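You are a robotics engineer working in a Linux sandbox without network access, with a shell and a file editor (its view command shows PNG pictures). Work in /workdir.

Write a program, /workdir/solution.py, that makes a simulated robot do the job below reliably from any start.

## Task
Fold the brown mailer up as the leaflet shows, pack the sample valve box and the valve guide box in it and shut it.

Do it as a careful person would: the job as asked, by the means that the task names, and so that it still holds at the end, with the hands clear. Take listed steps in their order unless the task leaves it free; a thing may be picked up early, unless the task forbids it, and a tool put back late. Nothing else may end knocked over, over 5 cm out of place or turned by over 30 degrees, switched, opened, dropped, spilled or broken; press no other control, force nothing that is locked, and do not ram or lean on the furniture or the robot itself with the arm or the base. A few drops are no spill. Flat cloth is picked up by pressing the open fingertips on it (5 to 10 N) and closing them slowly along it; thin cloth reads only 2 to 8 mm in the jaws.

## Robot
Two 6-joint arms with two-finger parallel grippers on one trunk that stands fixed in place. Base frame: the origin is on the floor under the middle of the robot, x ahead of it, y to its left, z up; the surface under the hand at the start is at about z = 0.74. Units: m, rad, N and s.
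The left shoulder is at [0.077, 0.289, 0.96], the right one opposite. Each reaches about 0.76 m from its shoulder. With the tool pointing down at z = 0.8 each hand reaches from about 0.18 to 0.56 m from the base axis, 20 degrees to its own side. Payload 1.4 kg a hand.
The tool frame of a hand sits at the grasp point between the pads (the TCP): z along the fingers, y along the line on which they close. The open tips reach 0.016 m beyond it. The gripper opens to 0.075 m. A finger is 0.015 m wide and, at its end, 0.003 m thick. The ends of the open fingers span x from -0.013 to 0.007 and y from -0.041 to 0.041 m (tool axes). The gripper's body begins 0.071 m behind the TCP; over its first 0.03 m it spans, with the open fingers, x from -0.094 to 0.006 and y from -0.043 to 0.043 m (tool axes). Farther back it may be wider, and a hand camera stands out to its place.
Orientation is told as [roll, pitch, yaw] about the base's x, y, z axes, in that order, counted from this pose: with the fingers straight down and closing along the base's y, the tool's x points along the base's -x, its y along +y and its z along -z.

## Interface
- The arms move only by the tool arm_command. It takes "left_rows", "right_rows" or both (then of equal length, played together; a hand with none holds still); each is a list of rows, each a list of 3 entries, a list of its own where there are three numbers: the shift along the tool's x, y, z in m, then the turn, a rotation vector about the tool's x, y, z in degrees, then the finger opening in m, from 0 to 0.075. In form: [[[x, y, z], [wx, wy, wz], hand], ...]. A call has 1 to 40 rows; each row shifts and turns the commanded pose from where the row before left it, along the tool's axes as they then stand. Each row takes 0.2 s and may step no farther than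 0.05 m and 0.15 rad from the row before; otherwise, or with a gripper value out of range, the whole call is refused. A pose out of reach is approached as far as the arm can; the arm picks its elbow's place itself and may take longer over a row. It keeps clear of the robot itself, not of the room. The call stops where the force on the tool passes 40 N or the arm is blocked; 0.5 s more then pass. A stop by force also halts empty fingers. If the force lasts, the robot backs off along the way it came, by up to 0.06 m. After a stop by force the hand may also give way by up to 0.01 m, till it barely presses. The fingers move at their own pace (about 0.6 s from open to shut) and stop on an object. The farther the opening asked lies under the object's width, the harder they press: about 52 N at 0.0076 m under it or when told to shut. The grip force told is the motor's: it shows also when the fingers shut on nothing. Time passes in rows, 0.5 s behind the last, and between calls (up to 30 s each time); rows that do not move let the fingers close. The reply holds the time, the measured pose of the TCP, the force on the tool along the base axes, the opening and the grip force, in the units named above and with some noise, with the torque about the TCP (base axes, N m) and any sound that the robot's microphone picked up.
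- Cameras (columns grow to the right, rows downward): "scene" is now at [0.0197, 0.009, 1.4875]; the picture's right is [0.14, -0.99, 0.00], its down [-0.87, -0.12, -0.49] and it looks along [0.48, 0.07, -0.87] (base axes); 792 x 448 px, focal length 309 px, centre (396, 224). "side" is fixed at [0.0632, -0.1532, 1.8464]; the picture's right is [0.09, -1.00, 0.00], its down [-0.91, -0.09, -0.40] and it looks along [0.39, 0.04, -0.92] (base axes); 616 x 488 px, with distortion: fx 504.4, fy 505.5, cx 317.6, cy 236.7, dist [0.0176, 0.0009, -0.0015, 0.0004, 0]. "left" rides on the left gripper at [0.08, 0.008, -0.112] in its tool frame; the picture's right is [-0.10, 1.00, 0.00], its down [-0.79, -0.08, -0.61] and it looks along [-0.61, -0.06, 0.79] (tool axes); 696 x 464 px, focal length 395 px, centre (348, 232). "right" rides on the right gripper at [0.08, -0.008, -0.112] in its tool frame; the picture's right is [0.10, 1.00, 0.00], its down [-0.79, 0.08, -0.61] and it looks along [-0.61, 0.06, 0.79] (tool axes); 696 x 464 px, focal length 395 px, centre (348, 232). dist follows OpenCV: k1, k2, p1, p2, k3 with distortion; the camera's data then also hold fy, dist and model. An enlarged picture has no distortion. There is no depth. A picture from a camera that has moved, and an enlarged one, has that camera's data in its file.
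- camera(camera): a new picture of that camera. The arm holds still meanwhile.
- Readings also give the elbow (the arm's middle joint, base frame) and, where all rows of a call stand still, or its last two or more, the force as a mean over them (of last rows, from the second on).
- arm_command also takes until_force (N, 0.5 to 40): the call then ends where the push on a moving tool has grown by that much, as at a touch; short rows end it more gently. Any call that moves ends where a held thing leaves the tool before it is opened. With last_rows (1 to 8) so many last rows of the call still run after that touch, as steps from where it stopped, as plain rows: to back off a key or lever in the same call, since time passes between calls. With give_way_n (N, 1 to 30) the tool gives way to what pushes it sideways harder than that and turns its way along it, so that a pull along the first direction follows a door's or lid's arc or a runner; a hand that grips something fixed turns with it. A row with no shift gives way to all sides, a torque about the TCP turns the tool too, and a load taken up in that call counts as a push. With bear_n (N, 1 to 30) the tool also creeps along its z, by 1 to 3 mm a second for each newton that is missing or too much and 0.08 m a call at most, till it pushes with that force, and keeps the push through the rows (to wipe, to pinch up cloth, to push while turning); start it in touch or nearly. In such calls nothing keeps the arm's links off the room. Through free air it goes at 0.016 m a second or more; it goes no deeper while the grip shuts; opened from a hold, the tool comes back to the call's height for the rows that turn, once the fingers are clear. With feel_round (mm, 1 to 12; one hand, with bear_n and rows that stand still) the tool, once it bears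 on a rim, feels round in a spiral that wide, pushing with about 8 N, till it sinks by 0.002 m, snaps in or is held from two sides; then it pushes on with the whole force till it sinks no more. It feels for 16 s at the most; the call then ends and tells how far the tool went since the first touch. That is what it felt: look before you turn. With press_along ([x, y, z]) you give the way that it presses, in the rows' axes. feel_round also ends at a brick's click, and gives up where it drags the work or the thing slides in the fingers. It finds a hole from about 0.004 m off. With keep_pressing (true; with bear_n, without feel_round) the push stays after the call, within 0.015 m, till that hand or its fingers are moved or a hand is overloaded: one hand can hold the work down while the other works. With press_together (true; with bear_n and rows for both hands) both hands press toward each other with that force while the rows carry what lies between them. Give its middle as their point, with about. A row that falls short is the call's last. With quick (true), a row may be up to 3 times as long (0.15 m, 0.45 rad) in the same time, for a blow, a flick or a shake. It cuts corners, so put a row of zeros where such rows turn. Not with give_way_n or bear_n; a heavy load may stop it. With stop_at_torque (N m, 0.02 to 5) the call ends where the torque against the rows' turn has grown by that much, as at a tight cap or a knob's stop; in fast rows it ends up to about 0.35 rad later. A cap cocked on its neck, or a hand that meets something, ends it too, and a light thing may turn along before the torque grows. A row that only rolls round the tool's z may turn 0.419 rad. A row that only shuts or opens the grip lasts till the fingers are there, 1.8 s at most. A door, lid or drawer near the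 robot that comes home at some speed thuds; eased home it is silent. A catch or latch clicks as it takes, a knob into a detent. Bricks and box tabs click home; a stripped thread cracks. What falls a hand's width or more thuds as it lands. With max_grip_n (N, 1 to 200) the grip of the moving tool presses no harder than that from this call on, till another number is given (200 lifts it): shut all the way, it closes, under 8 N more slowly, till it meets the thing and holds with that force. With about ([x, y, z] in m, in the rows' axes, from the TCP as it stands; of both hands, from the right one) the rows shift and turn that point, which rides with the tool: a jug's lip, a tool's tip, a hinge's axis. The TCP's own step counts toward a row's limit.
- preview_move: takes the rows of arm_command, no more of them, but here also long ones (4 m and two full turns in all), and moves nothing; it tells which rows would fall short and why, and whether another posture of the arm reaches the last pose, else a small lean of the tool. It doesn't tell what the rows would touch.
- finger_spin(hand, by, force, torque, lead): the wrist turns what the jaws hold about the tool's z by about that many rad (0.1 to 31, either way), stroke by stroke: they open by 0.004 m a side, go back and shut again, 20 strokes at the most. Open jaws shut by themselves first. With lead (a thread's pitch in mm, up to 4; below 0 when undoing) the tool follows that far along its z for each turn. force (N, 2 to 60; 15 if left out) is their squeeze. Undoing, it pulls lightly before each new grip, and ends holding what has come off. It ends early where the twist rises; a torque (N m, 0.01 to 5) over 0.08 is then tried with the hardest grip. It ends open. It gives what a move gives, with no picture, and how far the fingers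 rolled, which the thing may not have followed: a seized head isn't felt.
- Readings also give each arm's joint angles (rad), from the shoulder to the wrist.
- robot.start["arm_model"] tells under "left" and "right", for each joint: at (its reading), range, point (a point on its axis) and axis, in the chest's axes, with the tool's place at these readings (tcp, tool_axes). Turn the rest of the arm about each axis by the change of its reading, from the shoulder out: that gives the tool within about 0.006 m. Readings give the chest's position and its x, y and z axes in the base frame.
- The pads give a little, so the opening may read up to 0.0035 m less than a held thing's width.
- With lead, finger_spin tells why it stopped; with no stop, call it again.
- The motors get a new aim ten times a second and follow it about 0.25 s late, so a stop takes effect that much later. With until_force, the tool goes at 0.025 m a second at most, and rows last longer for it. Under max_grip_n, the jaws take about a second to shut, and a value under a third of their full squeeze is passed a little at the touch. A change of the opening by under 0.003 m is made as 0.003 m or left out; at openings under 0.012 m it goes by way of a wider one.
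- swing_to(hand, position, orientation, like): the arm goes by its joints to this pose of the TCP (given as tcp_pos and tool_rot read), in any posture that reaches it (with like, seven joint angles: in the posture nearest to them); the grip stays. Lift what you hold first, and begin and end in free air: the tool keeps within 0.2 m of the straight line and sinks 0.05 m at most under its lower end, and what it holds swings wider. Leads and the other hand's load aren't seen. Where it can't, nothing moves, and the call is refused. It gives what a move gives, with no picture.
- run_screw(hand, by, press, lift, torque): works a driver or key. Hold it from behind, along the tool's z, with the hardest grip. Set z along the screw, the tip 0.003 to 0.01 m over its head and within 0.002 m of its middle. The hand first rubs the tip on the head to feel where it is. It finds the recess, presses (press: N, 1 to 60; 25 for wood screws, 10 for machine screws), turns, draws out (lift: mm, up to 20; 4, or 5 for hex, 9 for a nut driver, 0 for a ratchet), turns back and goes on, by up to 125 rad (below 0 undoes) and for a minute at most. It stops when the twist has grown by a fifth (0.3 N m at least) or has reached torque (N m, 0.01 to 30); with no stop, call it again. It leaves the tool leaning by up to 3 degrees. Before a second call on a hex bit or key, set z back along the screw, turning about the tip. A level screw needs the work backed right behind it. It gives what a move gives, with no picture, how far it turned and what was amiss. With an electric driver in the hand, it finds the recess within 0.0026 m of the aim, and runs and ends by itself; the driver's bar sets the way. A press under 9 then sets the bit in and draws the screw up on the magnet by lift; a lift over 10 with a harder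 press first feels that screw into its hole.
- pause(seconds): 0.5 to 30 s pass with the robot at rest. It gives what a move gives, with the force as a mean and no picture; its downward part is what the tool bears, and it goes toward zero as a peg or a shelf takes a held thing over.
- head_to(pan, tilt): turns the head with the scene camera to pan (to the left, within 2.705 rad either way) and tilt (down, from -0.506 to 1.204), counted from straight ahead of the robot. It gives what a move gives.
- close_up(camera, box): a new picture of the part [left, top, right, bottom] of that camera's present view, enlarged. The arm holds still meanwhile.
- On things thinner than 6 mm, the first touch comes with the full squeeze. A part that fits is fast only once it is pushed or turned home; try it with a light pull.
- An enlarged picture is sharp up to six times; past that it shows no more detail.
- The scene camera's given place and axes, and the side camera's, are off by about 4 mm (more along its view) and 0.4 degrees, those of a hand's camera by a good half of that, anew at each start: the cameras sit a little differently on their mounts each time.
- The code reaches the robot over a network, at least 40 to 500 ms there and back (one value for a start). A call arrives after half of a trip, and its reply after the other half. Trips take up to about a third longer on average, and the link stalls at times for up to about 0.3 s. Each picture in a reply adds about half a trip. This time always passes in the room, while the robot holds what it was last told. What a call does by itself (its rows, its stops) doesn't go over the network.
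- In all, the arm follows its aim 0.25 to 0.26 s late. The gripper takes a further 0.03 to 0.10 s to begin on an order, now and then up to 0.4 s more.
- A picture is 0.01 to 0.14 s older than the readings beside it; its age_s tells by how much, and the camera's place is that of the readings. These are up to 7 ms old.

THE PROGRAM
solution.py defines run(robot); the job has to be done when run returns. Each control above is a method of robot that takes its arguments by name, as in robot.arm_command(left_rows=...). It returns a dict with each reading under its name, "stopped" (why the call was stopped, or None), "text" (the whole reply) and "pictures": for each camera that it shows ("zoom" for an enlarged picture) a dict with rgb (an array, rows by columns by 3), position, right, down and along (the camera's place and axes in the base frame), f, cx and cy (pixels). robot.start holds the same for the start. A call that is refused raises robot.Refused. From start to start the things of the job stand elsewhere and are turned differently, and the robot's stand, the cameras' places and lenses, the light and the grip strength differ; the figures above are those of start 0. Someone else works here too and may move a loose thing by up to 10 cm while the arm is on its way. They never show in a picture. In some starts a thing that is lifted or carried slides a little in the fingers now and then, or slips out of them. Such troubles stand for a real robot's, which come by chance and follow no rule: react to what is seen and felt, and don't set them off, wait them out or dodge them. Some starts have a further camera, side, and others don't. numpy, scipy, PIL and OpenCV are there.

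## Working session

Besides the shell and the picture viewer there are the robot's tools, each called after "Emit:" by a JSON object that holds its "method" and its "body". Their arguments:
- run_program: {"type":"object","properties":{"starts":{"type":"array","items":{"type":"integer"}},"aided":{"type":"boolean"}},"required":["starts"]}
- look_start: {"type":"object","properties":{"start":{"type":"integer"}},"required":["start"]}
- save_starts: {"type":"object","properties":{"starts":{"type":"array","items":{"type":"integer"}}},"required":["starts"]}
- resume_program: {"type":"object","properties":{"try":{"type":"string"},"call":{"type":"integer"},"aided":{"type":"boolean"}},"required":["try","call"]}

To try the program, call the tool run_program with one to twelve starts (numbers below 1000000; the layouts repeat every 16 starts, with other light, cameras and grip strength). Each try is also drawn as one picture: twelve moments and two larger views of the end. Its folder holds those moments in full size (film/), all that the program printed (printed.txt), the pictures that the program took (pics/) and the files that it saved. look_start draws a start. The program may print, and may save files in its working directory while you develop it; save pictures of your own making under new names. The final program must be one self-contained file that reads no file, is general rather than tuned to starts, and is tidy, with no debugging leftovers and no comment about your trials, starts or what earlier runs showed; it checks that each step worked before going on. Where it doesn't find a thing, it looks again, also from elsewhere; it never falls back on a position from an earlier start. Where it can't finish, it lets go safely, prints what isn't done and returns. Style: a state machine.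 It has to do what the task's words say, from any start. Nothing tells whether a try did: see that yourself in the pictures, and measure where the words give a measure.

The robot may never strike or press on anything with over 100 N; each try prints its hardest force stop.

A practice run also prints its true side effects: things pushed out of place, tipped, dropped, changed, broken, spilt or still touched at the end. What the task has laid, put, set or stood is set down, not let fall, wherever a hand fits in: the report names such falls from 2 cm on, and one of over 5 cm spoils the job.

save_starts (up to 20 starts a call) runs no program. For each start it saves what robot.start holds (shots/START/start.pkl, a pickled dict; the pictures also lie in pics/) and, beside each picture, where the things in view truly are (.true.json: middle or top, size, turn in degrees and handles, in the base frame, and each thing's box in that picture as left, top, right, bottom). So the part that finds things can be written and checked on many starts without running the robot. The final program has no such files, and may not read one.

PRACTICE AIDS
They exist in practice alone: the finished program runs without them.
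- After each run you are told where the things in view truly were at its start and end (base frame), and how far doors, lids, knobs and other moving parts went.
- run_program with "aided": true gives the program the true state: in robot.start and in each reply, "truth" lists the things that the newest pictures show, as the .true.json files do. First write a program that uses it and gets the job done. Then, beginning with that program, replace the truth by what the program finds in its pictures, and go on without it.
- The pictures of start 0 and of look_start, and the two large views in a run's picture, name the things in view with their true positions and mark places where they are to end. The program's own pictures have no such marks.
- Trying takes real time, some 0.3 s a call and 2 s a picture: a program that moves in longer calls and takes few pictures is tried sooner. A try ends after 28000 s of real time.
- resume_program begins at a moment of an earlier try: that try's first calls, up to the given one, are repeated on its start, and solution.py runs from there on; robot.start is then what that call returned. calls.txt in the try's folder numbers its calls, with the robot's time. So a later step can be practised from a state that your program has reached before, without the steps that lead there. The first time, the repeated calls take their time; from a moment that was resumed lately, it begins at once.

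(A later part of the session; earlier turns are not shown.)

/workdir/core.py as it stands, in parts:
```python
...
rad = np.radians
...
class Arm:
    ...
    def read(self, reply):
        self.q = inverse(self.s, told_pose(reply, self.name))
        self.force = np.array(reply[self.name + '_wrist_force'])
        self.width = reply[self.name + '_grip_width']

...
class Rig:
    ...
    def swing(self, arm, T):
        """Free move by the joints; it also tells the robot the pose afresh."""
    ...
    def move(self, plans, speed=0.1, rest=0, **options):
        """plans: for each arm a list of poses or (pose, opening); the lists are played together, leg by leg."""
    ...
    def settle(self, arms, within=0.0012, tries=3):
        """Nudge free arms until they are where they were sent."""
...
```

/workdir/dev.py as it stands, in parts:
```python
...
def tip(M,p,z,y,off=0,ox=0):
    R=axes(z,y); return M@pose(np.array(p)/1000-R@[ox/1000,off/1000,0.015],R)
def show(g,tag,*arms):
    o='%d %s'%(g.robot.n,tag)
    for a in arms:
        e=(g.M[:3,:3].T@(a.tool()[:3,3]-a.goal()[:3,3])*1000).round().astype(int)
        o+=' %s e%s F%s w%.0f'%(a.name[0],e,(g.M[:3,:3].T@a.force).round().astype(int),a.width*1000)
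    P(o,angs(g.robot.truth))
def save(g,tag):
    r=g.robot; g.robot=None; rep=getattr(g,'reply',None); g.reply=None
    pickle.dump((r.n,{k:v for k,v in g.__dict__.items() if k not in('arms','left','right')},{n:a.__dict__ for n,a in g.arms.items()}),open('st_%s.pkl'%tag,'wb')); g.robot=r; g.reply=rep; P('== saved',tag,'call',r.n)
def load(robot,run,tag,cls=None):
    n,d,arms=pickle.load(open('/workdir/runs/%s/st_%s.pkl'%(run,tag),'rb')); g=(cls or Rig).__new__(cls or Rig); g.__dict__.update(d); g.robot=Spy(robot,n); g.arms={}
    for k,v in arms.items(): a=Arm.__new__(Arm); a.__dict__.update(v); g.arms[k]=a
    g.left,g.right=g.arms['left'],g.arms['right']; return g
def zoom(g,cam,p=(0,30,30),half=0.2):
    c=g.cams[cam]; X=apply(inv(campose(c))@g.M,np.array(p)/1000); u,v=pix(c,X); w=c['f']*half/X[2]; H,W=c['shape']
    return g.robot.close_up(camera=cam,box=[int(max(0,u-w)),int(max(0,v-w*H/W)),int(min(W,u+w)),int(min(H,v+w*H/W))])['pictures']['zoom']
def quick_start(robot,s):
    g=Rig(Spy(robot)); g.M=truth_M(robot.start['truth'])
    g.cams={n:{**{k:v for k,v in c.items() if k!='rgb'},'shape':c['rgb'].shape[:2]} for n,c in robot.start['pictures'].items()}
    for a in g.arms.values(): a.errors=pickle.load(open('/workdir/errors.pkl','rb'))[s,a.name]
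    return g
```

View /tmp/a.png

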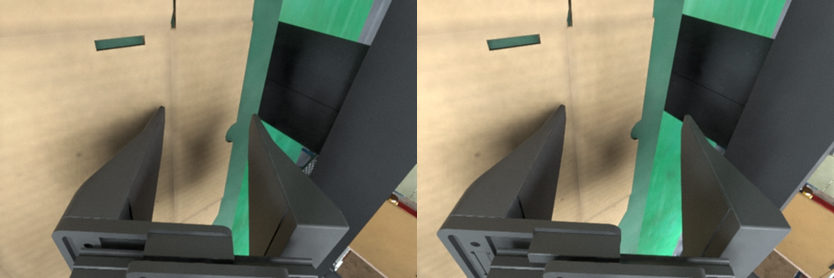

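```bash
cd /workdir && cat core.py
```

```text
import cv2
import numpy as np
from scipy.optimize import least_squares
from scipy.spatial.transform import Rotation

inv = np.linalg.inv
norm = np.linalg.norm
rad = np.radians

# ---------------------------------------------------------------- geometry


def unit(v):
    v = np.array(v, float)
    return v / norm(v)


def pose(p, R=np.eye(3)):
    T = np.eye(4)
    T[:3, :3], T[:3, 3] = R, p
    return T


def turn(v):
    """Rotation matrix of a rotation vector."""
    return cv2.Rodrigues(np.array(v, float))[0]


def turn_of(R):
    return Rotation.from_matrix(R).as_rotvec()


def Rx(a):
    c, s = np.cos(a), np.sin(a)
    return np.array([[1, 0, 0], [0, c, -s], [0, s, c]])


def Ry(a):
    c, s = np.cos(a), np.sin(a)
    return np.array([[c, 0, s], [0, 1, 0], [-s, 0, c]])


def Rz(a):
    c, s = np.cos(a), np.sin(a)
    return np.array([[c, -s, 0], [s, c, 0], [0, 0, 1]])


def twist(x):
    return pose(x[:3], turn(x[3:]))


def twist_of(T):
    return np.r_[T[:3, 3], turn_of(T[:3, :3])]


def apply(T, X):
    return np.asarray(X) @ T[:3, :3].T + T[:3, 3]


def between(A, B, u):
    return pose(A[:3, 3] + (B[:3, 3] - A[:3, 3]) * u, A[:3, :3] @ turn(turn_of(A[:3, :3].T @ B[:3, :3]) * u))


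def on_table(x):
    return pose([x[0], x[1], TABLE], Rz(x[2]))


def flat_of(M):
    return np.array([M[0, 3], M[1, 3], np.arctan2(M[1, 0], M[0, 0])])


# ---------------------------------------------------------------- the arms

TABLE = 0.74
SIDE = {'left': 1.0, 'right': -1.0}
DOWN = np.diag([-1.0, 1.0, -1.0])
LIMITS = np.array([[-2.583, -1.536, 0.035, -1.536, 0.035, -2.059], [3.019, 2.059, 3.054, 1.536, 3.107, 2.059]])
UPPER, FORE, FORE_BEND, WRIST = 0.264, np.hypot(0.245, 0.06), np.arctan2(0.06, 0.245), 0.074
HAND = np.array([0.044, 0.0, 0.1663])
FLEX = np.array([0, 0.7, 1.8, 6.2, 4.7, 0]) / 1000      # rad for each N m of weight
PLAY = np.array([2.7, 0.8, 0.3, 0.6, 1.2, 0.7]) / 1000  # backlash, rad
LAG = np.array([4.3, 13.3, 9.0, 10.5, 9.5, 8.0]) / 1000  # how far friction holds a joint behind its aim


def links(s, q):
    """Joint places, the two axes across the wrist, and the tool pose of the arm on side s."""
    R = Rz(-s * q[0])
    p0 = np.array([0.06, 0.3 * s, 0.96])
    p1 = p0 + R @ [0.02, 0, 0]
    R = R @ Ry(q[1])
    p2 = p1 + R @ [0, 0, UPPER]
    R = R @ Ry(q[2] - np.pi / 2)
    p3 = p2 + R @ [0.245, 0, 0.06]
    R = R @ Ry(q[3] - np.pi / 2)
    p4 = p3 - R[:, 2] * WRIST
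    tool = R @ Rx(s * (q[4] - np.pi / 2)) @ Rz(s * q[5]) @ DOWN
    return [p0, p1, p2, p3, p4], R, pose(p4 + tool @ HAND, tool)


def forward(s, q):
    return links(s, q)[2]


def inverse(s, T):
    """Joint angles for a tool pose; None where it is too far."""
    W = T[:3, 3] - T[:3, :3] @ HAND - [0.06, 0.3 * s, 0.96]
    heading = np.arctan2(W[1], W[0])
    R = Rz(-heading) @ T[:3, :3] @ DOWN
    a, b, c = np.arctan2(R[0, 2], R[2, 2]), -np.arcsin(np.clip(R[1, 2], -1, 1)), np.arctan2(R[1, 0], R[1, 1])
    r, z = np.hypot(W[0], W[1]) - 0.02 + WRIST * np.sin(a), W[2] + WRIST * np.cos(a)
    cos = (r * r + z * z - UPPER ** 2 - FORE ** 2) / (2 * UPPER * FORE)
    if abs(cos) > 1:
        return None
    bend = np.arccos(cos)
    q2 = np.arctan2(r, z) - np.arctan2(FORE * np.sin(bend), UPPER + FORE * cos)
    q3 = bend + FORE_BEND
    return np.array([-s * heading, q2, q3, (a - q2 - q3) % (2 * np.pi) - np.pi, np.pi / 2 + s * b, s * c])


def slack(q):
    return -1.0 if q is None else min((q - LIMITS[0]).min(), (LIMITS[1] - q).min())


def sag(s, q):
    """How far the arm's weight bends each joint beyond its motor."""
    p, R, T = links(s, q)
    centres = np.array([(p[1] + p[2]) / 2, (p[2] + p[3]) / 2, (p[3] + p[4]) / 2, p[4] + T[:3, 2] * 0.02,
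                        p[4] + T[:3, :3] @ [0.005, 0, 0.075]])
    weights = np.array([1.3, 1.0, 0.45, 0.4, 0.7]) * 9.81
    torque = np.zeros(6)
    for j, axis in zip(range(1, 5), (R[:, 1], R[:, 1], R[:, 1], s * R[:, 0])):
        lever = weights[j - 1:] @ (centres[j - 1:] - p[j])
        torque[j] = lever[0] * axis[1] - lever[1] * axis[0]
    return FLEX * torque


def told_pose(reply, name):
    return pose(reply[name + '_tcp_pos'], Rotation.from_euler('xyz', reply[name + '_tool_rot']).as_matrix() @ DOWN)


class Stuck(Exception):
    """A step cannot be done."""


class Arm:
    """One arm: its errors (joint offsets, stand, camera mount), what it was told and where it is."""
    SPREAD = np.array([0.035] * 6 + [0.01, 0.006, 0.005, 0.008, 0.012, 0.001] + [0.002] * 3 + [0.004] * 3)

    def __init__(self, name, reply):
        self.name, self.s = name, SIDE[name]
        self.errors = np.zeros(18)
        self.way = np.zeros(6)
        self.lead = np.zeros(6)
        self.read(reply)
        self.told = told_pose(reply, name)
        self.aim = self.q.copy()
        self.grip = min(0.075, self.width)
        right, down, along = [-0.0974 * self.s, 0.9952, 0], [-0.7871, -0.077 * self.s, -0.612], [-0.6091, -0.0597 * self.s, 0.7908]
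        self.mount = pose([0.0795, 0.0077 * self.s, -0.1129], Rotation.from_matrix(np.column_stack([right, down, along])).as_matrix())

    def read(self, reply):
        self.q = inverse(self.s, told_pose(reply, self.name))
        self.force = np.array(reply[self.name + '_wrist_force'])
        self.width = reply[self.name + '_grip_width']

    def stand(self, e):
        foot = np.array([0.06, 0.3 * self.s, 0.96])
        R = turn(e[9:12])
        return pose(foot + e[6:9] - R @ foot, R)

    def tool_at(self, q, way, e=None):
        e = self.errors if e is None else e
        return self.stand(e) @ forward(self.s, q + e[:6] + sag(self.s, q) - PLAY * way)

    def camera_at(self, q, way, e=None):
        e = self.errors if e is None else e
        return self.tool_at(q, way, e) @ self.mount @ twist(e[12:])

    def tool(self):
        """Where the tool truly is."""
        return self.tool_at(self.q, self.way)

    def goal(self):
        """Where the tool was last sent."""
        return self.tool_at(self.aim, np.zeros(6))

    def joints_for(self, T):
        q = inverse(self.s, inv(self.stand(self.errors)) @ T)
        if q is None:
            return None
        q = q - self.errors[:6]
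        return q - sag(self.s, q)

    def rows_to(self, path, grips):
        """Rows that lead the joints along path, each aimed ahead by what friction takes."""
        rows = []
        for q, grip in zip(path, grips):
            step = q - self.aim
            self.way = np.clip(self.way + step / 0.004, -1, 1)
            self.lead = np.clip(self.lead + 3 * step, -LAG, LAG)
            self.aim = q
            rows.append(self.row(grip))
        return rows

    def row(self, grip):
        T = forward(self.s, np.clip(self.aim + self.lead + PLAY * self.way, LIMITS[0] + 0.012, LIMITS[1] - 0.012))
        step = twist_of(inv(self.told) @ T)
        self.told, self.grip = T, grip
        return [step[:3].tolist(), np.degrees(step[3:]).tolist(), float(grip)]


class Rig:
    """Both arms."""

    def __init__(self, robot):
        self.robot = robot
        self.arms = {name: Arm(name, robot.start) for name in SIDE}
        self.left, self.right = self.arms['left'], self.arms['right']

    def take(self, reply):
        for arm in self.arms.values():
            arm.read(reply)
        self.reply = reply
        return reply

    def swing(self, arm, T):
        """Free move by the joints; it also tells the robot the pose afresh."""
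        q = arm.joints_for(T)
        told = forward(arm.s, q)
        rot = Rotation.from_matrix(told[:3, :3] @ DOWN).as_euler('xyz')
        self.take(self.robot.swing_to(hand=arm.name, position=told[:3, 3].tolist(), orientation=rot.tolist(),
                                      like=[*q[:2], 0.0, *q[2:]]))
        arm.way = np.clip((q - arm.aim) / 0.004, -1, 1)
        arm.told, arm.aim, arm.lead = told, q, np.zeros(6)

    def send(self, rows, **options):
        count = len(next(iter(rows.values())))
        for k in range(0, count, 40):
            reply = self.take(self.robot.arm_command(**{a.name + '_rows': r[k:k + 40] for a, r in rows.items()}, **options))
            trouble = reply['stopped'] or next((v for k, v in reply.items() if 'out of reach' in k), None)
            if trouble:
                raise Stuck('a move was cut short: %s' % trouble)

    def move(self, plans, speed=0.1, rest=0, **options):
        """plans: for each arm a list of poses or (pose, opening); the lists are played together, leg by leg."""
        legs = max(len(p) for p in plans.values())
        at = {a: (a.goal(), a.grip) for a in plans}
        paths, grips = {a: [] for a in plans}, {a: [] for a in plans}
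        for k in range(legs):
            to = {}
            for a, p in plans.items():
                end = p[min(k, len(p) - 1)]
                to[a] = end if isinstance(end, tuple) else (end, at[a][1])
            steps = [twist_of(inv(at[a][0]) @ to[a][0]) for a in plans]
            n = max(1, *(int(np.ceil(max(norm(t[:3]) / (0.2 * speed), norm(t[3:]) / min(0.11, 1.2 * speed)))) for t in steps))
            for a in plans:
                for u in np.arange(1, n + 1) / n:
                    q = a.joints_for(between(at[a][0], to[a][0], u))
                    if slack(q) < 0.015:
                        raise Stuck('the %s arm does not reach (%s)' % (a.name, q))
                    paths[a].append(q)
                    grips[a].append(at[a][1] + (to[a][1] - at[a][1]) * u)
            at = to
        self.send({a: a.rows_to(paths[a] + paths[a][-1:] * rest, grips[a] + grips[a][-1:] * rest) for a in plans}, **options)

    def settle(self, arms, within=0.0012, tries=3):
        """Nudge free arms until they are where they were sent."""
        for _ in range(tries):
            rows = {}
            for a in arms:
                off = twist_of(inv(a.tool()) @ a.goal())
                if norm(off[:3]) > within or norm(off[3:]) > 12 * within:
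                    miss = a.aim + PLAY * a.way - a.q
                    big = abs(miss) > 0.0015
                    same = np.sign(miss) == np.sign(a.lead)
                    a.lead = np.where(big, np.where(same, np.clip(a.lead + miss, -2.5 * LAG, 2.5 * LAG), 0.9 * LAG * np.sign(miss)), a.lead)
                    a.way = np.where(big, np.clip(a.way + miss / 0.004, -1, 1), a.way)
                    rows[a] = [a.row(a.grip)]
            if not rows:
                break
            self.send(rows)

    def picture(self, name):
        return self.robot.camera(camera=name)['pictures'][name]
```

```bash
cd /workdir && cat vis.py dev.py exp.py mk.sh v.sh L.py; ls; ls runs
```

```text
import cv2
def arc(cx,cy,r,a0,a1,n): return [(cx+r*np.cos(a),cy+r*np.sin(a)) for a in np.radians(np.linspace(a0,a1,n))]
def mirror(pts): return [(-x,y) for x,y in pts[::-1]]
def flipy(pts): return [(x,-y) for x,y in pts[::-1]]
EAR=[(90,59.7),(138,59.7),(141.5,63.5),(141.5,101),(117,115.5),(90,117.3)]
OUTER=[(93.2,-56.5),(98,-57.8),(156.4,-57.8),(156.4,57.8),(98,57.8),(93.2,56.5)]
TOP=[(156.4,-54.3),(163.1,-54),(163.1,54),(156.4,54.3)]
INNER=[(163.1,-54),(223.4,-50.7),(223.4,50.7),(163.1,54)]
WING=[(82,121.5),(91,122.5),(101,127),(112,135.5),(124,149.5),(135.5,168),(135.5,203),(82,222)]
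TUCK=[(77,229.1)]+arc(54,262,23,0,90,5); TUCK=TUCK+mirror(TUCK)
FRONT=[(-90,-56.5),(-90,-119.5)]+arc(0,-119.5,11,180,0,7)+[(90,-119.5),(90,-56.5)]
# name: parent, point on hinge, hinge axis, outline (counter-clockwise, flat, mm)
PANELS={'base':(None,None,None,[(-93.2,-56.5),(93.2,-56.5),(93.2,56.5),(-93.2,56.5)]),
 'F':('base',(0,-56.5),(-1,0),FRONT),'B':('base',(0,56.5),(1,0),[(-90,56.5),(90,56.5),(90,119.5),(-90,119.5)]),
 'L':('B',(0,119.5),(1,0),[(-82,119.5),(82,119.5),(82,229.1),(-82,229.1)]),'T':('L',(0,229.1),(1,0),TUCK)}
for n,s in(('r',1),('l',-1)):
    m=(lambda p:p) if s>0 else mirror
    PANELS.update({n+'FE':('F',(90*s,0),(0,-s),m(flipy(EAR))),n+'BE':('B',(90*s,0),(0,-s),m(EAR)),n+'O':('base',(93.2*s,0),(0,-s),m(OUTER)),
      n+'T':(n+'O',(156.4*s,0),(0,-s),m(TOP)),n+'I':(n+'T',(163.1*s,0),(0,-s),m(INNER)),n+'W':('L',(82*s,0),(0,-s),m(WING))})
SLOTS=[[(sx*86.5+a,sy*29.5+b) for a,b in((-2.3,-11.7),(-2.3,11.7),(2.3,11.7),(2.3,-11.7))] for sx in(1,-1) for sy in(1,-1)]
def frames(ang):
    out={}
    for n,(par,p,ax,_) in PANELS.items():
        if par is None: out[n]=np.eye(4); continue
        R=turn(np.array([*ax,0])*np.radians(ang.get(n,0))); c=np.array([*p,1.5])/1000
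        out[n]=out[par]@pose(c-R@c,R)
    return out
def campose(c): return pose(c['position'],Rotation.from_matrix(np.column_stack([c['right'],c['down'],c['along']])).as_matrix())
def pix(c,X):
    z=np.maximum(X[...,2],1e-3); x=X[...,0]/z; y=X[...,1]/z
    if c.get('dist') is not None:
        k1,k2,p1,p2,k3=c['dist']; r=np.minimum(x*x+y*y,2); g=1+k1*r+k2*r*r+k3*r**3
        x,y=x*g+2*p1*x*y+p2*(r+2*x*x), y*g+p1*(r+2*y*y)+2*p2*x*y
    return np.stack([c['cx']-.5+c['f']*x,c['cy']-.5+c.get('fy',c['f'])*y],-1)
def flat_mask(res,half):
    n=int(2*half/res); m=np.zeros((n,n),np.uint8)
    for P_ in PANELS.values(): cv2.fillPoly(m,[np.round((np.array(P_[3])+half)/res*16-8).astype(np.int32)],1,shift=4)
    return m
def flat_edges(step=4):
    m=flat_mask(0.5,320); X=[];N=[]
    for poly in [p[3] for p in PANELS.values()]+SLOTS:
        poly=np.array(poly,float); slot=len(poly)==4 and np.ptp(poly[:,0])<5
        for a,b in zip(poly,np.roll(poly,-1,0)):
            L=np.linalg.norm(b-a); t=(b-a)/L; nr=np.array([t[1],-t[0]])
            if L<4: continue
            k=max(1,int((L-3)/step))
            for u in (np.arange(k)+.5)/k*(L-3)+1.5:
                p=a+t*u; o=((p+nr*3.5+320)/0.5).astype(int)
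                if abs(p[0])>223 and 16<abs(p[1])<43: continue
                if slot or not m[o[1],o[0]]: X.append([*p,3]); N.append([*nr,0])
    return np.array(X)/1000,np.array(N)
FX,FN=flat_edges()
def classes(rgb):
    f=cv2.GaussianBlur(rgb,(0,0),0.7).astype(np.float32)+2; r,g,b=f[...,0],f[...,1],f[...,2]
    brown=(r>1.06*g)&(r<1.55*g)&(g>1.03*b)&(g<1.8*b)&(r>45)
    green=(g>1.15*r)&(g>0.95*b)&(g>22)
    return brown,green
def sample(img,uv): return cv2.remap(img,uv[...,0].astype(np.float32),uv[...,1].astype(np.float32),cv2.INTER_LINEAR,borderMode=cv2.BORDER_CONSTANT)
def find_blank(cams,z=0.743):
    res=5.; xs=np.arange(-150,1000,res); ys=np.arange(-750,750,res); X,Y=np.meshgrid(xs,ys); W=np.stack([X/1000,Y/1000,X*0+z],-1)
    ev=np.zeros(X.shape,np.float32)
    for c in cams:
        br,gr=classes(c['rgb']); Xc=apply(inv(campose(c)),W)
        ev+=sample(br.astype(np.float32)-gr,pix(c,Xc))*(Xc[...,2]>0.05)
    ev=np.clip(ev,-1,1); m=flat_mask(res,320); ring=cv2.dilate(m,np.ones((9,9)))-m; t=m.astype(np.float32)-ring
    best=(-1e9,)
    pad=cv2.copyMakeBorder(ev,64,63,64,63,cv2.BORDER_CONSTANT,value=0)
    for a in range(0,360,3):
        tr=cv2.warpAffine(t,cv2.getRotationMatrix2D((63.5,63.5),-a,1),(128,128))
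        _,v,_,l=cv2.minMaxLoc(cv2.matchTemplate(pad,tr,cv2.TM_CCORR))
        if v>best[0]: best=(v,a,xs[l[0]]-res/2,ys[l[1]]-res/2)
    return pose([best[2]/1000,best[3]/1000,0.74],Rz(np.radians(best[1]))),best[0]/abs(t).sum()
def fit_flat(c,T,sig=(0.02,0.07),spans=(40,28,18,10,6,4,4)):
    """T: blank in camera frame. Returns refined T, information matrix (twist in camera frame), count, rms."""
    br,gr=classes(c['rgb']); red=cv2.GaussianBlur(c['rgb'][...,0].astype(np.float32),(0,0),0.8); brf=br.astype(np.float32); grf=gr.astype(np.float32)
    h,w=red.shape; T0=T.copy(); prior=np.diag([sig[0]**-2]*3+[sig[1]**-2]*3)
    for span in spans:
        Xc=apply(T,FX); u=pix(c,Xc); tan=pix(c,apply(T,FX+np.cross([0,0,1],FN)*1e-3))-u; nr=np.stack([tan[:,1],-tan[:,0]],1); nr/=np.linalg.norm(nr,axis=1)[:,None]+1e-9
        nr*=np.sign(np.sum(nr*(pix(c,apply(T,FX+FN*1e-3))-u),1))[:,None]
        ok=(Xc[:,2]>0.04)&(u[:,0]>4)&(u[:,0]<w-5)&(u[:,1]>4)&(u[:,1]<h-5)
        if ok.sum()<12: return T0,np.zeros((6,6)),0,9
        Xc,u,nr=Xc[ok],u[ok],nr[ok]; s=np.arange(-span-1,span+2.); S=u[:,None]+s[None,:,None]*nr[:,None]
        v=sample(red,S); g=(v[:,:-2]-v[:,2:]); S=S[:,1:-1]; d=nr[:,None]
        side=(3+c['f']*0.0035/Xc[:,2])[:,None,None]
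        good=(sample(brf,S-3*d)>0.6)&((sample(grf,S+3*d)>0.5)|(sample(grf,S+side*d)>0.5))
        sc=g*good/(v[:,:-2]+20)*(1-0.4*(s[1:-1]/span)**2); k=np.clip(sc.argmax(1),1,g.shape[1]-2); i=np.arange(len(k))
        a,b,e=g[i,k-1],g[i,k],g[i,k+1]; off=s[1:-1][k]+np.clip(0.5*(a-e)/np.minimum(a-2*b+e,-1e-6),-1,1)
        ok=sc[i,k]>0.08; Xc,nr,tgt=Xc[ok],nr[ok],(u+off[:,None]*nr)[ok]
        if ok.sum()<12: return T0,np.zeros((6,6)),0,9
        for it in range(4):
            r=np.sum((pix(c,Xc)-tgt)*nr,1)
            gx=np.stack([np.sum((pix(c,Xc+e*1e-5)-tgt)*nr,1)-r for e in np.eye(3)],1)/1e-5
            J=np.hstack([gx,np.cross(Xc,gx)]); scale=max(0.6,span/(3+2*it)); wt=1/(1+(r/scale)**2)**(1 if it<2 else 2)
            H=(J*wt[:,None]).T@J/(scale*3)**2; D=T@inv(T0); x0=np.r_[D[:3,3],turn_of(D[:3,:3])]
            dx=twist(-np.linalg.solve(H+prior,J.T@(wt*r)/(scale*3)**2+prior@x0)); T=dx@T; Xc=apply(dx,Xc)
    return T,H,int((abs(r)<1.5).sum()),float(np.sqrt(np.sum(wt*r*r)/wt.sum()))
def draw(c,T,ang={},col=(255,0,255),img=None):
    img=c['rgb'].copy() if img is None else img; Fr=frames(ang)
    for n,P_ in PANELS.items():
        X=apply(T@Fr[n],np.array([[*p,3 if not ang else 1.5] for p in P_[3]])/1000)
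        if X[:,2].min()>0.02: cv2.polylines(img,[np.round(pix(c,X)*16).astype(np.int32)],True,col,1,cv2.LINE_AA,4)
    return img
def calibrate(arm, views, M, hold=0.003):
    """views: (q, way, blank in camera, information). Fits the arm's errors and the blank's place."""
    m0 = flat_of(M); roots = []
    for q, way, T, H in views:
        noise = np.diag([0.0005 ** 2] * 3 + [0.002 ** 2] * 3)
        roots.append(np.linalg.cholesky(inv(inv(H + np.eye(6)) + noise)).T)
    def misfit(x):
        Mx = on_table(m0 + x[18:])
        r = [W @ twist_of(inv(arm.camera_at(q, way, x[:18])) @ Mx @ inv(T)) for (q, way, T, H), W in zip(views, roots)]
        return np.concatenate(r + [x[:18] / arm.SPREAD, x[18:] / [hold, hold, 3 * hold]])
    f = least_squares(misfit, np.r_[arm.errors, 0, 0, 0], x_scale=0.01, loss='soft_l1', f_scale=2.5)
    arm.errors = f.x[:18]
    return f
import pickle
np.set_printoptions(precision=3,suppress=True,linewidth=200)
def P(*a): print(*a,file=open('out.txt','a'))
class Spy:
    def __init__(s,robot,n=0): s.r=robot; s.n=n; s.start=robot.start; s.Refused=robot.Refused; s.truth=robot.start.get('truth',[]); s.t=0
    def __getattr__(s,k):
        f=getattr(s.r,k)
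        def g(**kw):
            s.n+=1; r=f(**kw); s.truth=r.get('truth',s.truth); s.t=r.get('t',s.t)
            for a in r:
                if a in('stopped','text','t','taken','truth','pictures','chest position','chest axes','head pan, tilt') or a.startswith('left') or a.startswith('right'): continue
                P('  ~',s.n,a,str(r[a])[:100])
            return r
        return g
SHORT={'front wall':'F','back wall':'B','lid':'L','tuck flap':'T','front ear':'FE','back ear':'BE','outer wall':'O','wall top':'T','inner wall':'I','lid wing':'W'}
def truth_angles(tr):
    o={}
    for t in tr:
        if 'now' in t:
            n=t['name'][13:]; p=''
            for w in('left ','right '):
                if n.startswith(w): p=w[0]; n=n[len(w):]
            o[p+SHORT.get(n,n)]=t['now']
    return o
def truth_M(tr):
    t=[t for t in tr if t['name']=='brown mailer']
    return on_table([*t[0]['centre'][:2],rad(t[0]['yaw'])]) if t else None
def angs(tr):
    o=['%s=%.0f'%kv for kv in sorted(truth_angles(tr).items()) if abs(kv[1])>0.6]
    return ' '.join(o+['M(%d %d %d)%d/%d'%(t['centre'][0]*1e3,t['centre'][1]*1e3,t['centre'][2]*1e3-741,t['yaw'],t['tilt']) for t in tr if t['name']=='brown mailer'])
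def axes(z,y):
    z=unit(z); x=unit(np.cross(y,z)); return np.column_stack([x,np.cross(z,x),z])
def tip(M,p,z,y,off=0,ox=0):
    R=axes(z,y); return M@pose(np.array(p)/1000-R@[ox/1000,off/1000,0.015],R)
def show(g,tag,*arms):
    o='%d %s'%(g.robot.n,tag)
    for a in arms:
        e=(g.M[:3,:3].T@(a.tool()[:3,3]-a.goal()[:3,3])*1000).round().astype(int)
        o+=' %s e%s F%s w%.0f'%(a.name[0],e,(g.M[:3,:3].T@a.force).round().astype(int),a.width*1000)
    P(o,angs(g.robot.truth))
def save(g,tag):
    r=g.robot; g.robot=None; rep=getattr(g,'reply',None); g.reply=None
    pickle.dump((r.n,{k:v for k,v in g.__dict__.items() if k not in('arms','left','right')},{n:a.__dict__ for n,a in g.arms.items()}),open('st_%s.pkl'%tag,'wb')); g.robot=r; g.reply=rep; P('== saved',tag,'call',r.n)
def load(robot,run,tag,cls=None):
    n,d,arms=pickle.load(open('/workdir/runs/%s/st_%s.pkl'%(run,tag),'rb')); g=(cls or Rig).__new__(cls or Rig); g.__dict__.update(d); g.robot=Spy(robot,n); g.arms={}
    for k,v in arms.items(): a=Arm.__new__(Arm); a.__dict__.update(v); g.arms[k]=a
    g.left,g.right=g.arms['left'],g.arms['right']; return g
def zoom(g,cam,p=(0,30,30),half=0.2):
    c=g.cams[cam]; X=apply(inv(campose(c))@g.M,np.array(p)/1000); u,v=pix(c,X); w=c['f']*half/X[2]; H,W=c['shape']
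    return g.robot.close_up(camera=cam,box=[int(max(0,u-w)),int(max(0,v-w*H/W)),int(min(W,u+w)),int(min(H,v+w*H/W))])['pictures']['zoom']
def quick_start(robot,s):
    g=Rig(Spy(robot)); g.M=truth_M(robot.start['truth'])
    g.cams={n:{**{k:v for k,v in c.items() if k!='rgb'},'shape':c['rgb'].shape[:2]} for n,c in robot.start['pictures'].items()}
    for a in g.arms.values(): a.errors=pickle.load(open('/workdir/errors.pkl','rb'))[s,a.name]
    return g
def run(robot):
    g=load(robot,'010_start13','down'); M=g.M; L,R=g.left,g.right
    def H(th,dz,w,Y=-47,X=40,cmd=None):
        th=rad(th); z=[0,-np.sin(th),-np.cos(th)]
        return (tip(M,[X,Y,3+dz],z,[0,-np.cos(th),np.sin(th)],-w/2),(w if cmd is None else cmd)/1000)
    def show2(t):
        show(g,t,R); P('    grip',g.reply['right_finger_force'],'tips',(apply(inv(M)@R.tool(),[[0,-R.width/2,.015],[0,R.width/2,.015]])*1000).round(1)[:,1:].tolist())
    g.move({R:[H(-2,10,75)]},speed=0.04); g.settle([R])
    g.move({R:[H(-2,-24,75,Y=-44)]},speed=0.04); show2('w')
    g.move({R:[H(-2,-24,72,cmd=55)]},speed=0.04,max_grip_n=4,rest=5); show2('sq')
    for th in(2,10,20,30,38):
        try: g.move({R:[H(th,-24-th/5,70,cmd=55)]},speed=0.08); show2('th%d'%th)
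        except Stuck as e: P(e); break
    g.picture('right')
    save(g,'rolled')
    g.move({R:[H(th,-24,75,Y=-53)]},speed=0.04,max_grip_n=200); show2('open')
    g.robot.pause(seconds=2); show(g,'wait')
    g.picture('right')
    for i in range(2): g.robot.pause(seconds=5); show(g,'wait')
cd /workdir; cat core.py vis.py dev.py ${1:-exp.py} > solution.py; python3 -c "import ast;ast.parse(open('solution.py').read())"
cd /workdir; d=$(sh last.sh); echo $d $(tail -1 $d/calls.txt); cat $d/out.txt; grep -A12 Traceback $d/printed.txt | tail -4; python3 mont.py /tmp/a.png ${2:-3} ${3:-0.7} $(ls $d/pics/*.png | tail -${1:-3})
for _f in('core','vis','dev'): exec(open('/workdir/%s.py'%_f).read())
from PIL import Image
import json,glob,time,sys
def loadpic(p):
    p=p.replace('.png',''); c=json.load(open(p+'.json')); c['rgb']=np.array(Image.open(p+'.png').convert('RGB')); return c
L.py
cal_all.pkl
core.py
dev.py
errors.pkl
exp.py
kin.py
last.sh
lib0.py
mk.sh
mont.py
pics
rect.py
runs
shots
solution.py
start0
t1.py
t2.py
t3.py
t4.py
t5.py
t6.py
t7.py
v.sh
vis.py
002_start6
003_start6
004_start6
005_start6
006_start6
007_start6
008_start0
008_start13
008_start6
009_start6
010_start13
011_start13
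012_start13
```

View /workdir/start0/pics/000_scene.png

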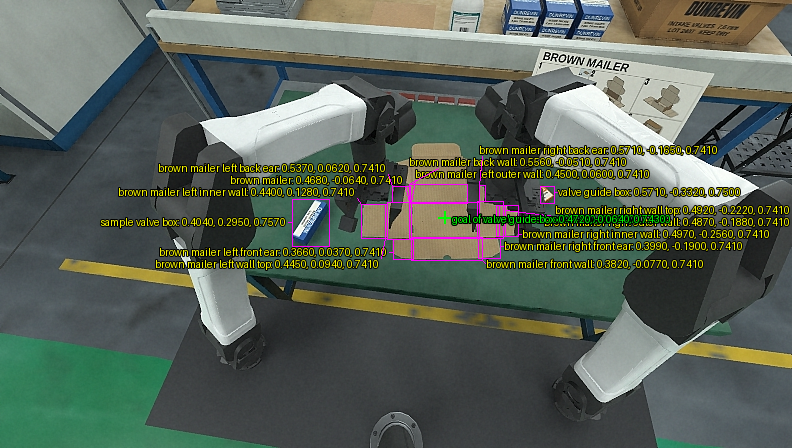

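```bash
cd /workdir && cat shots/13/pics/000_scene.true.json | python3 -c "
import json,sys
d=json.load(sys.stdin)
for t in (d if isinstance(d,list) else d.get('things',d)): print(t)
" | cut -c1-330; ls runs/012_start13 runs/012_start13/film
```

```text
{'name': 'brown mailer', 'centre': [0.356, -0.043, 0.741], 'size': [0.186, 0.113, 0.003], 'yaw': -91.0, 'tilt': 0, 'foot_top_z': [0.74, 0.743], 'box': [385, 208, 450, 248]}
{'name': 'sample valve box', 'centre': [0.353, 0.221, 0.757], 'size': [0.125, 0.036, 0.034], 'yaw': -167.0, 'tilt': 0, 'foot_top_z': [0.74, 0.774], 'box': [321, 200, 338, 243]}
{'name': 'brown mailer inside', 'top': [0.36, -0.043, 0.743], 'size': [0.142, 0.086], 'yaw': -91.0}
{'name': 'valve guide box', 'centre': [0.416, -0.375, 0.75], 'size': [0.07, 0.042, 0.02], 'yaw': 103.0, 'tilt': 0, 'foot_top_z': [0.74, 0.76], 'box': [515, 208, 525, 224]}
{'name': 'brown mailer left front ear', 'centre': [0.27, 0.073, 0.741], 'handles': [[0.274, 0.093, 0.741]], 'moves': 'turns', 'axis': [1.0, -0.01, 0.0], 'pivot': [0.268, 0.048, 0.741], 'now': -0.0, 'shut_open': [90.0, 0.0], 'box': [367, 243, 386, 263]}
{'name': 'brown mailer left outer wall', 'centre': [0.357, 0.082, 0.741], 'moves': 'turns', 'axis': [1.0, -0.01, 0.0], 'pivot': [0.357, 0.051, 0.741], 'now': -0.0, 'shut_open': [90.0, 0.0], 'box': [363, 206, 389, 243]}
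{'name': 'brown mailer left wall top', 'centre': [0.357, 0.117, 0.741], 'moves': 'turns', 'axis': [1.0, -0.01, 0.0], 'pivot': [0.357, 0.114, 0.741], 'now': 0.0, 'shut_open': [90.0, 0.0], 'box': [362, 208, 368, 240]}
{'name': 'brown mailer left inner wall', 'centre': [0.358, 0.151, 0.741], 'handles': [[0.358, 0.175, 0.741]], 'moves': 'turns', 'axis': [1.0, -0.01, 0.0], 'pivot': [0.358, 0.12, 0.741], 'now': 0.0, 'shut_open': [90.0, 0.0], 'box': [341, 207, 366, 240]}
{'name': 'brown mailer right front ear', 'centre': [0.268, -0.157, 0.741], 'handles': [[0.272, -0.176, 0.741]], 'moves': 'turns', 'axis': [-1.0, 0.01, 0.0], 'pivot': [0.266, -0.132, 0.741], 'now': -0.0, 'shut_open': [90.0, 0.0], 'box': [449, 248, 468, 268]}
{'name': 'brown mailer right outer wall', 'centre': [0.354, -0.168, 0.741], 'moves': 'turns', 'axis': [-1.0, 0.01, 0.0], 'pivot': [0.355, -0.136, 0.741], 'now': -0.0, 'shut_open': [90.0, 0.0], 'box': [450, 212, 473, 250]}
{'name': 'brown mailer right wall top', 'centre': [0.354, -0.203, 0.741], 'moves': 'turns', 'axis': [-1.0, 0.01, 0.0], 'pivot': [0.354, -0.199, 0.741], 'now': 0.0, 'shut_open': [90.0, 0.0], 'box': [471, 215, 475, 248]}
{'name': 'brown mailer front wall', 'centre': [0.268, -0.042, 0.741], 'moves': 'turns', 'axis': [0.01, 1.0, 0.0], 'pivot': [0.299, -0.042, 0.741], 'now': 0.0, 'shut_open': [90.0, 0.0], 'box': [384, 243, 449, 269]}
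{'name': 'brown mailer right inner wall', 'centre': [0.354, -0.237, 0.741], 'handles': [[0.354, -0.26, 0.741]], 'moves': 'turns', 'axis': [-1.0, 0.01, 0.0], 'pivot': [0.354, -0.206, 0.741], 'now': 0.0, 'shut_open': [90.0, 0.0], 'box': [473, 215, 497, 249]}
{'name': 'brown mailer left back ear', 'centre': [0.444, 0.071, 0.741], 'handles': [[0.44, 0.091, 0.741]], 'moves': 'turns', 'axis': [1.0, -0.01, 0.0], 'pivot': [0.445, 0.046, 0.741], 'now': 0.0, 'shut_open': [90.0, 0.0], 'box': [373, 191, 392, 208]}
{'name': 'brown mailer right back ear', 'centre': [0.441, -0.159, 0.741], 'handles': [[0.437, -0.178, 0.741]], 'moves': 'turns', 'axis': [-1.0, 0.01, 0.0], 'pivot': [0.444, -0.134, 0.741], 'now': 0.0, 'shut_open': [90.0, 0.0], 'box': [449, 195, 466, 213]}
{'name': 'brown mailer back wall', 'centre': [0.444, -0.044, 0.741], 'moves': 'turns', 'axis': [-0.01, -1.0, 0.0], 'pivot': [0.412, -0.043, 0.741], 'now': -0.0, 'shut_open': [90.0, 0.0], 'box': [390, 191, 449, 212]}
runs/012_start13:
calls.txt
film
film.png
out.txt
pics
printed.txt
solution.py
st_rolled.pkl

runs/012_start13/film:
00_7s.png
01_13s.png
02_13s.png
03_18s.png
04_18s.png
05_25s.png
06_25s.png
07_30s.png
08_30s.png
09_36s.png
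10_36s.png
11_36s.png
```

```bash
cd /workdir && cat > exp.py <<'EOF'
def run(robot):
    g=quick_start(robot,13); M=g.M; L,R=g.left,g.right
    def lean(th,d): th=rad(th); return [d[0]*np.sin(th),d[1]*np.sin(th),-np.cos(th)]
    HL=lambda dz:(tip(M,[40,0,3+dz],lean(25,[1,0]),[0,-1,0]),0.07)
    def HR(X,Z,th=15): return (tip(M,[X,0,Z],lean(th,[-1,0]),[-1,0,0],2.5),0.0)
    g.swing(L,HL(100)[0]); g.swing(R,HR(240,100)[0])
    g.move({L:[HL(15)],R:[HR(236,15)]}); g.settle([L,R])
    g.move({L:[HL(-30)],R:[HR(232,-2)]},speed=0.05); show(g,'down',L,R)
    save(g,'down')
    g.move({R:[HR(210,-1)]},speed=0.05); show(g,'push',L,R)
    g.move({R:[HR(205,12)]},speed=0.08); show(g,'lift',L,R)
    g.move({R:[HR(195,20)]},speed=0.08); show(g,'lift',L,R)
    zoom(g,'side',(100,0,30))
    for X,Z in((170,25),(140,30)):
        g.move({R:[HR(X,Z,25)]},speed=0.08); show(g,'in',L,R)
    zoom(g,'side',(100,0,30))
    g.move({R:[HR(200,10,25)]},speed=0.08); show(g,'out',L,R)
    g.robot.pause(seconds=3); show(g,'wait',L,R)
    zoom(g,'side',(100,0,30))
    save(g,'out')
EOF
sh mk.sh; python3 - <<'EOF'
exec(open('/workdir/L.py').read())
import pickle
s=pickle.load(open('/workdir/shots/13/start.pkl','rb')); print(s['pictures'].keys())
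EOF
```

```text
dict_keys(['scene', 'right', 'left', 'side'])
```

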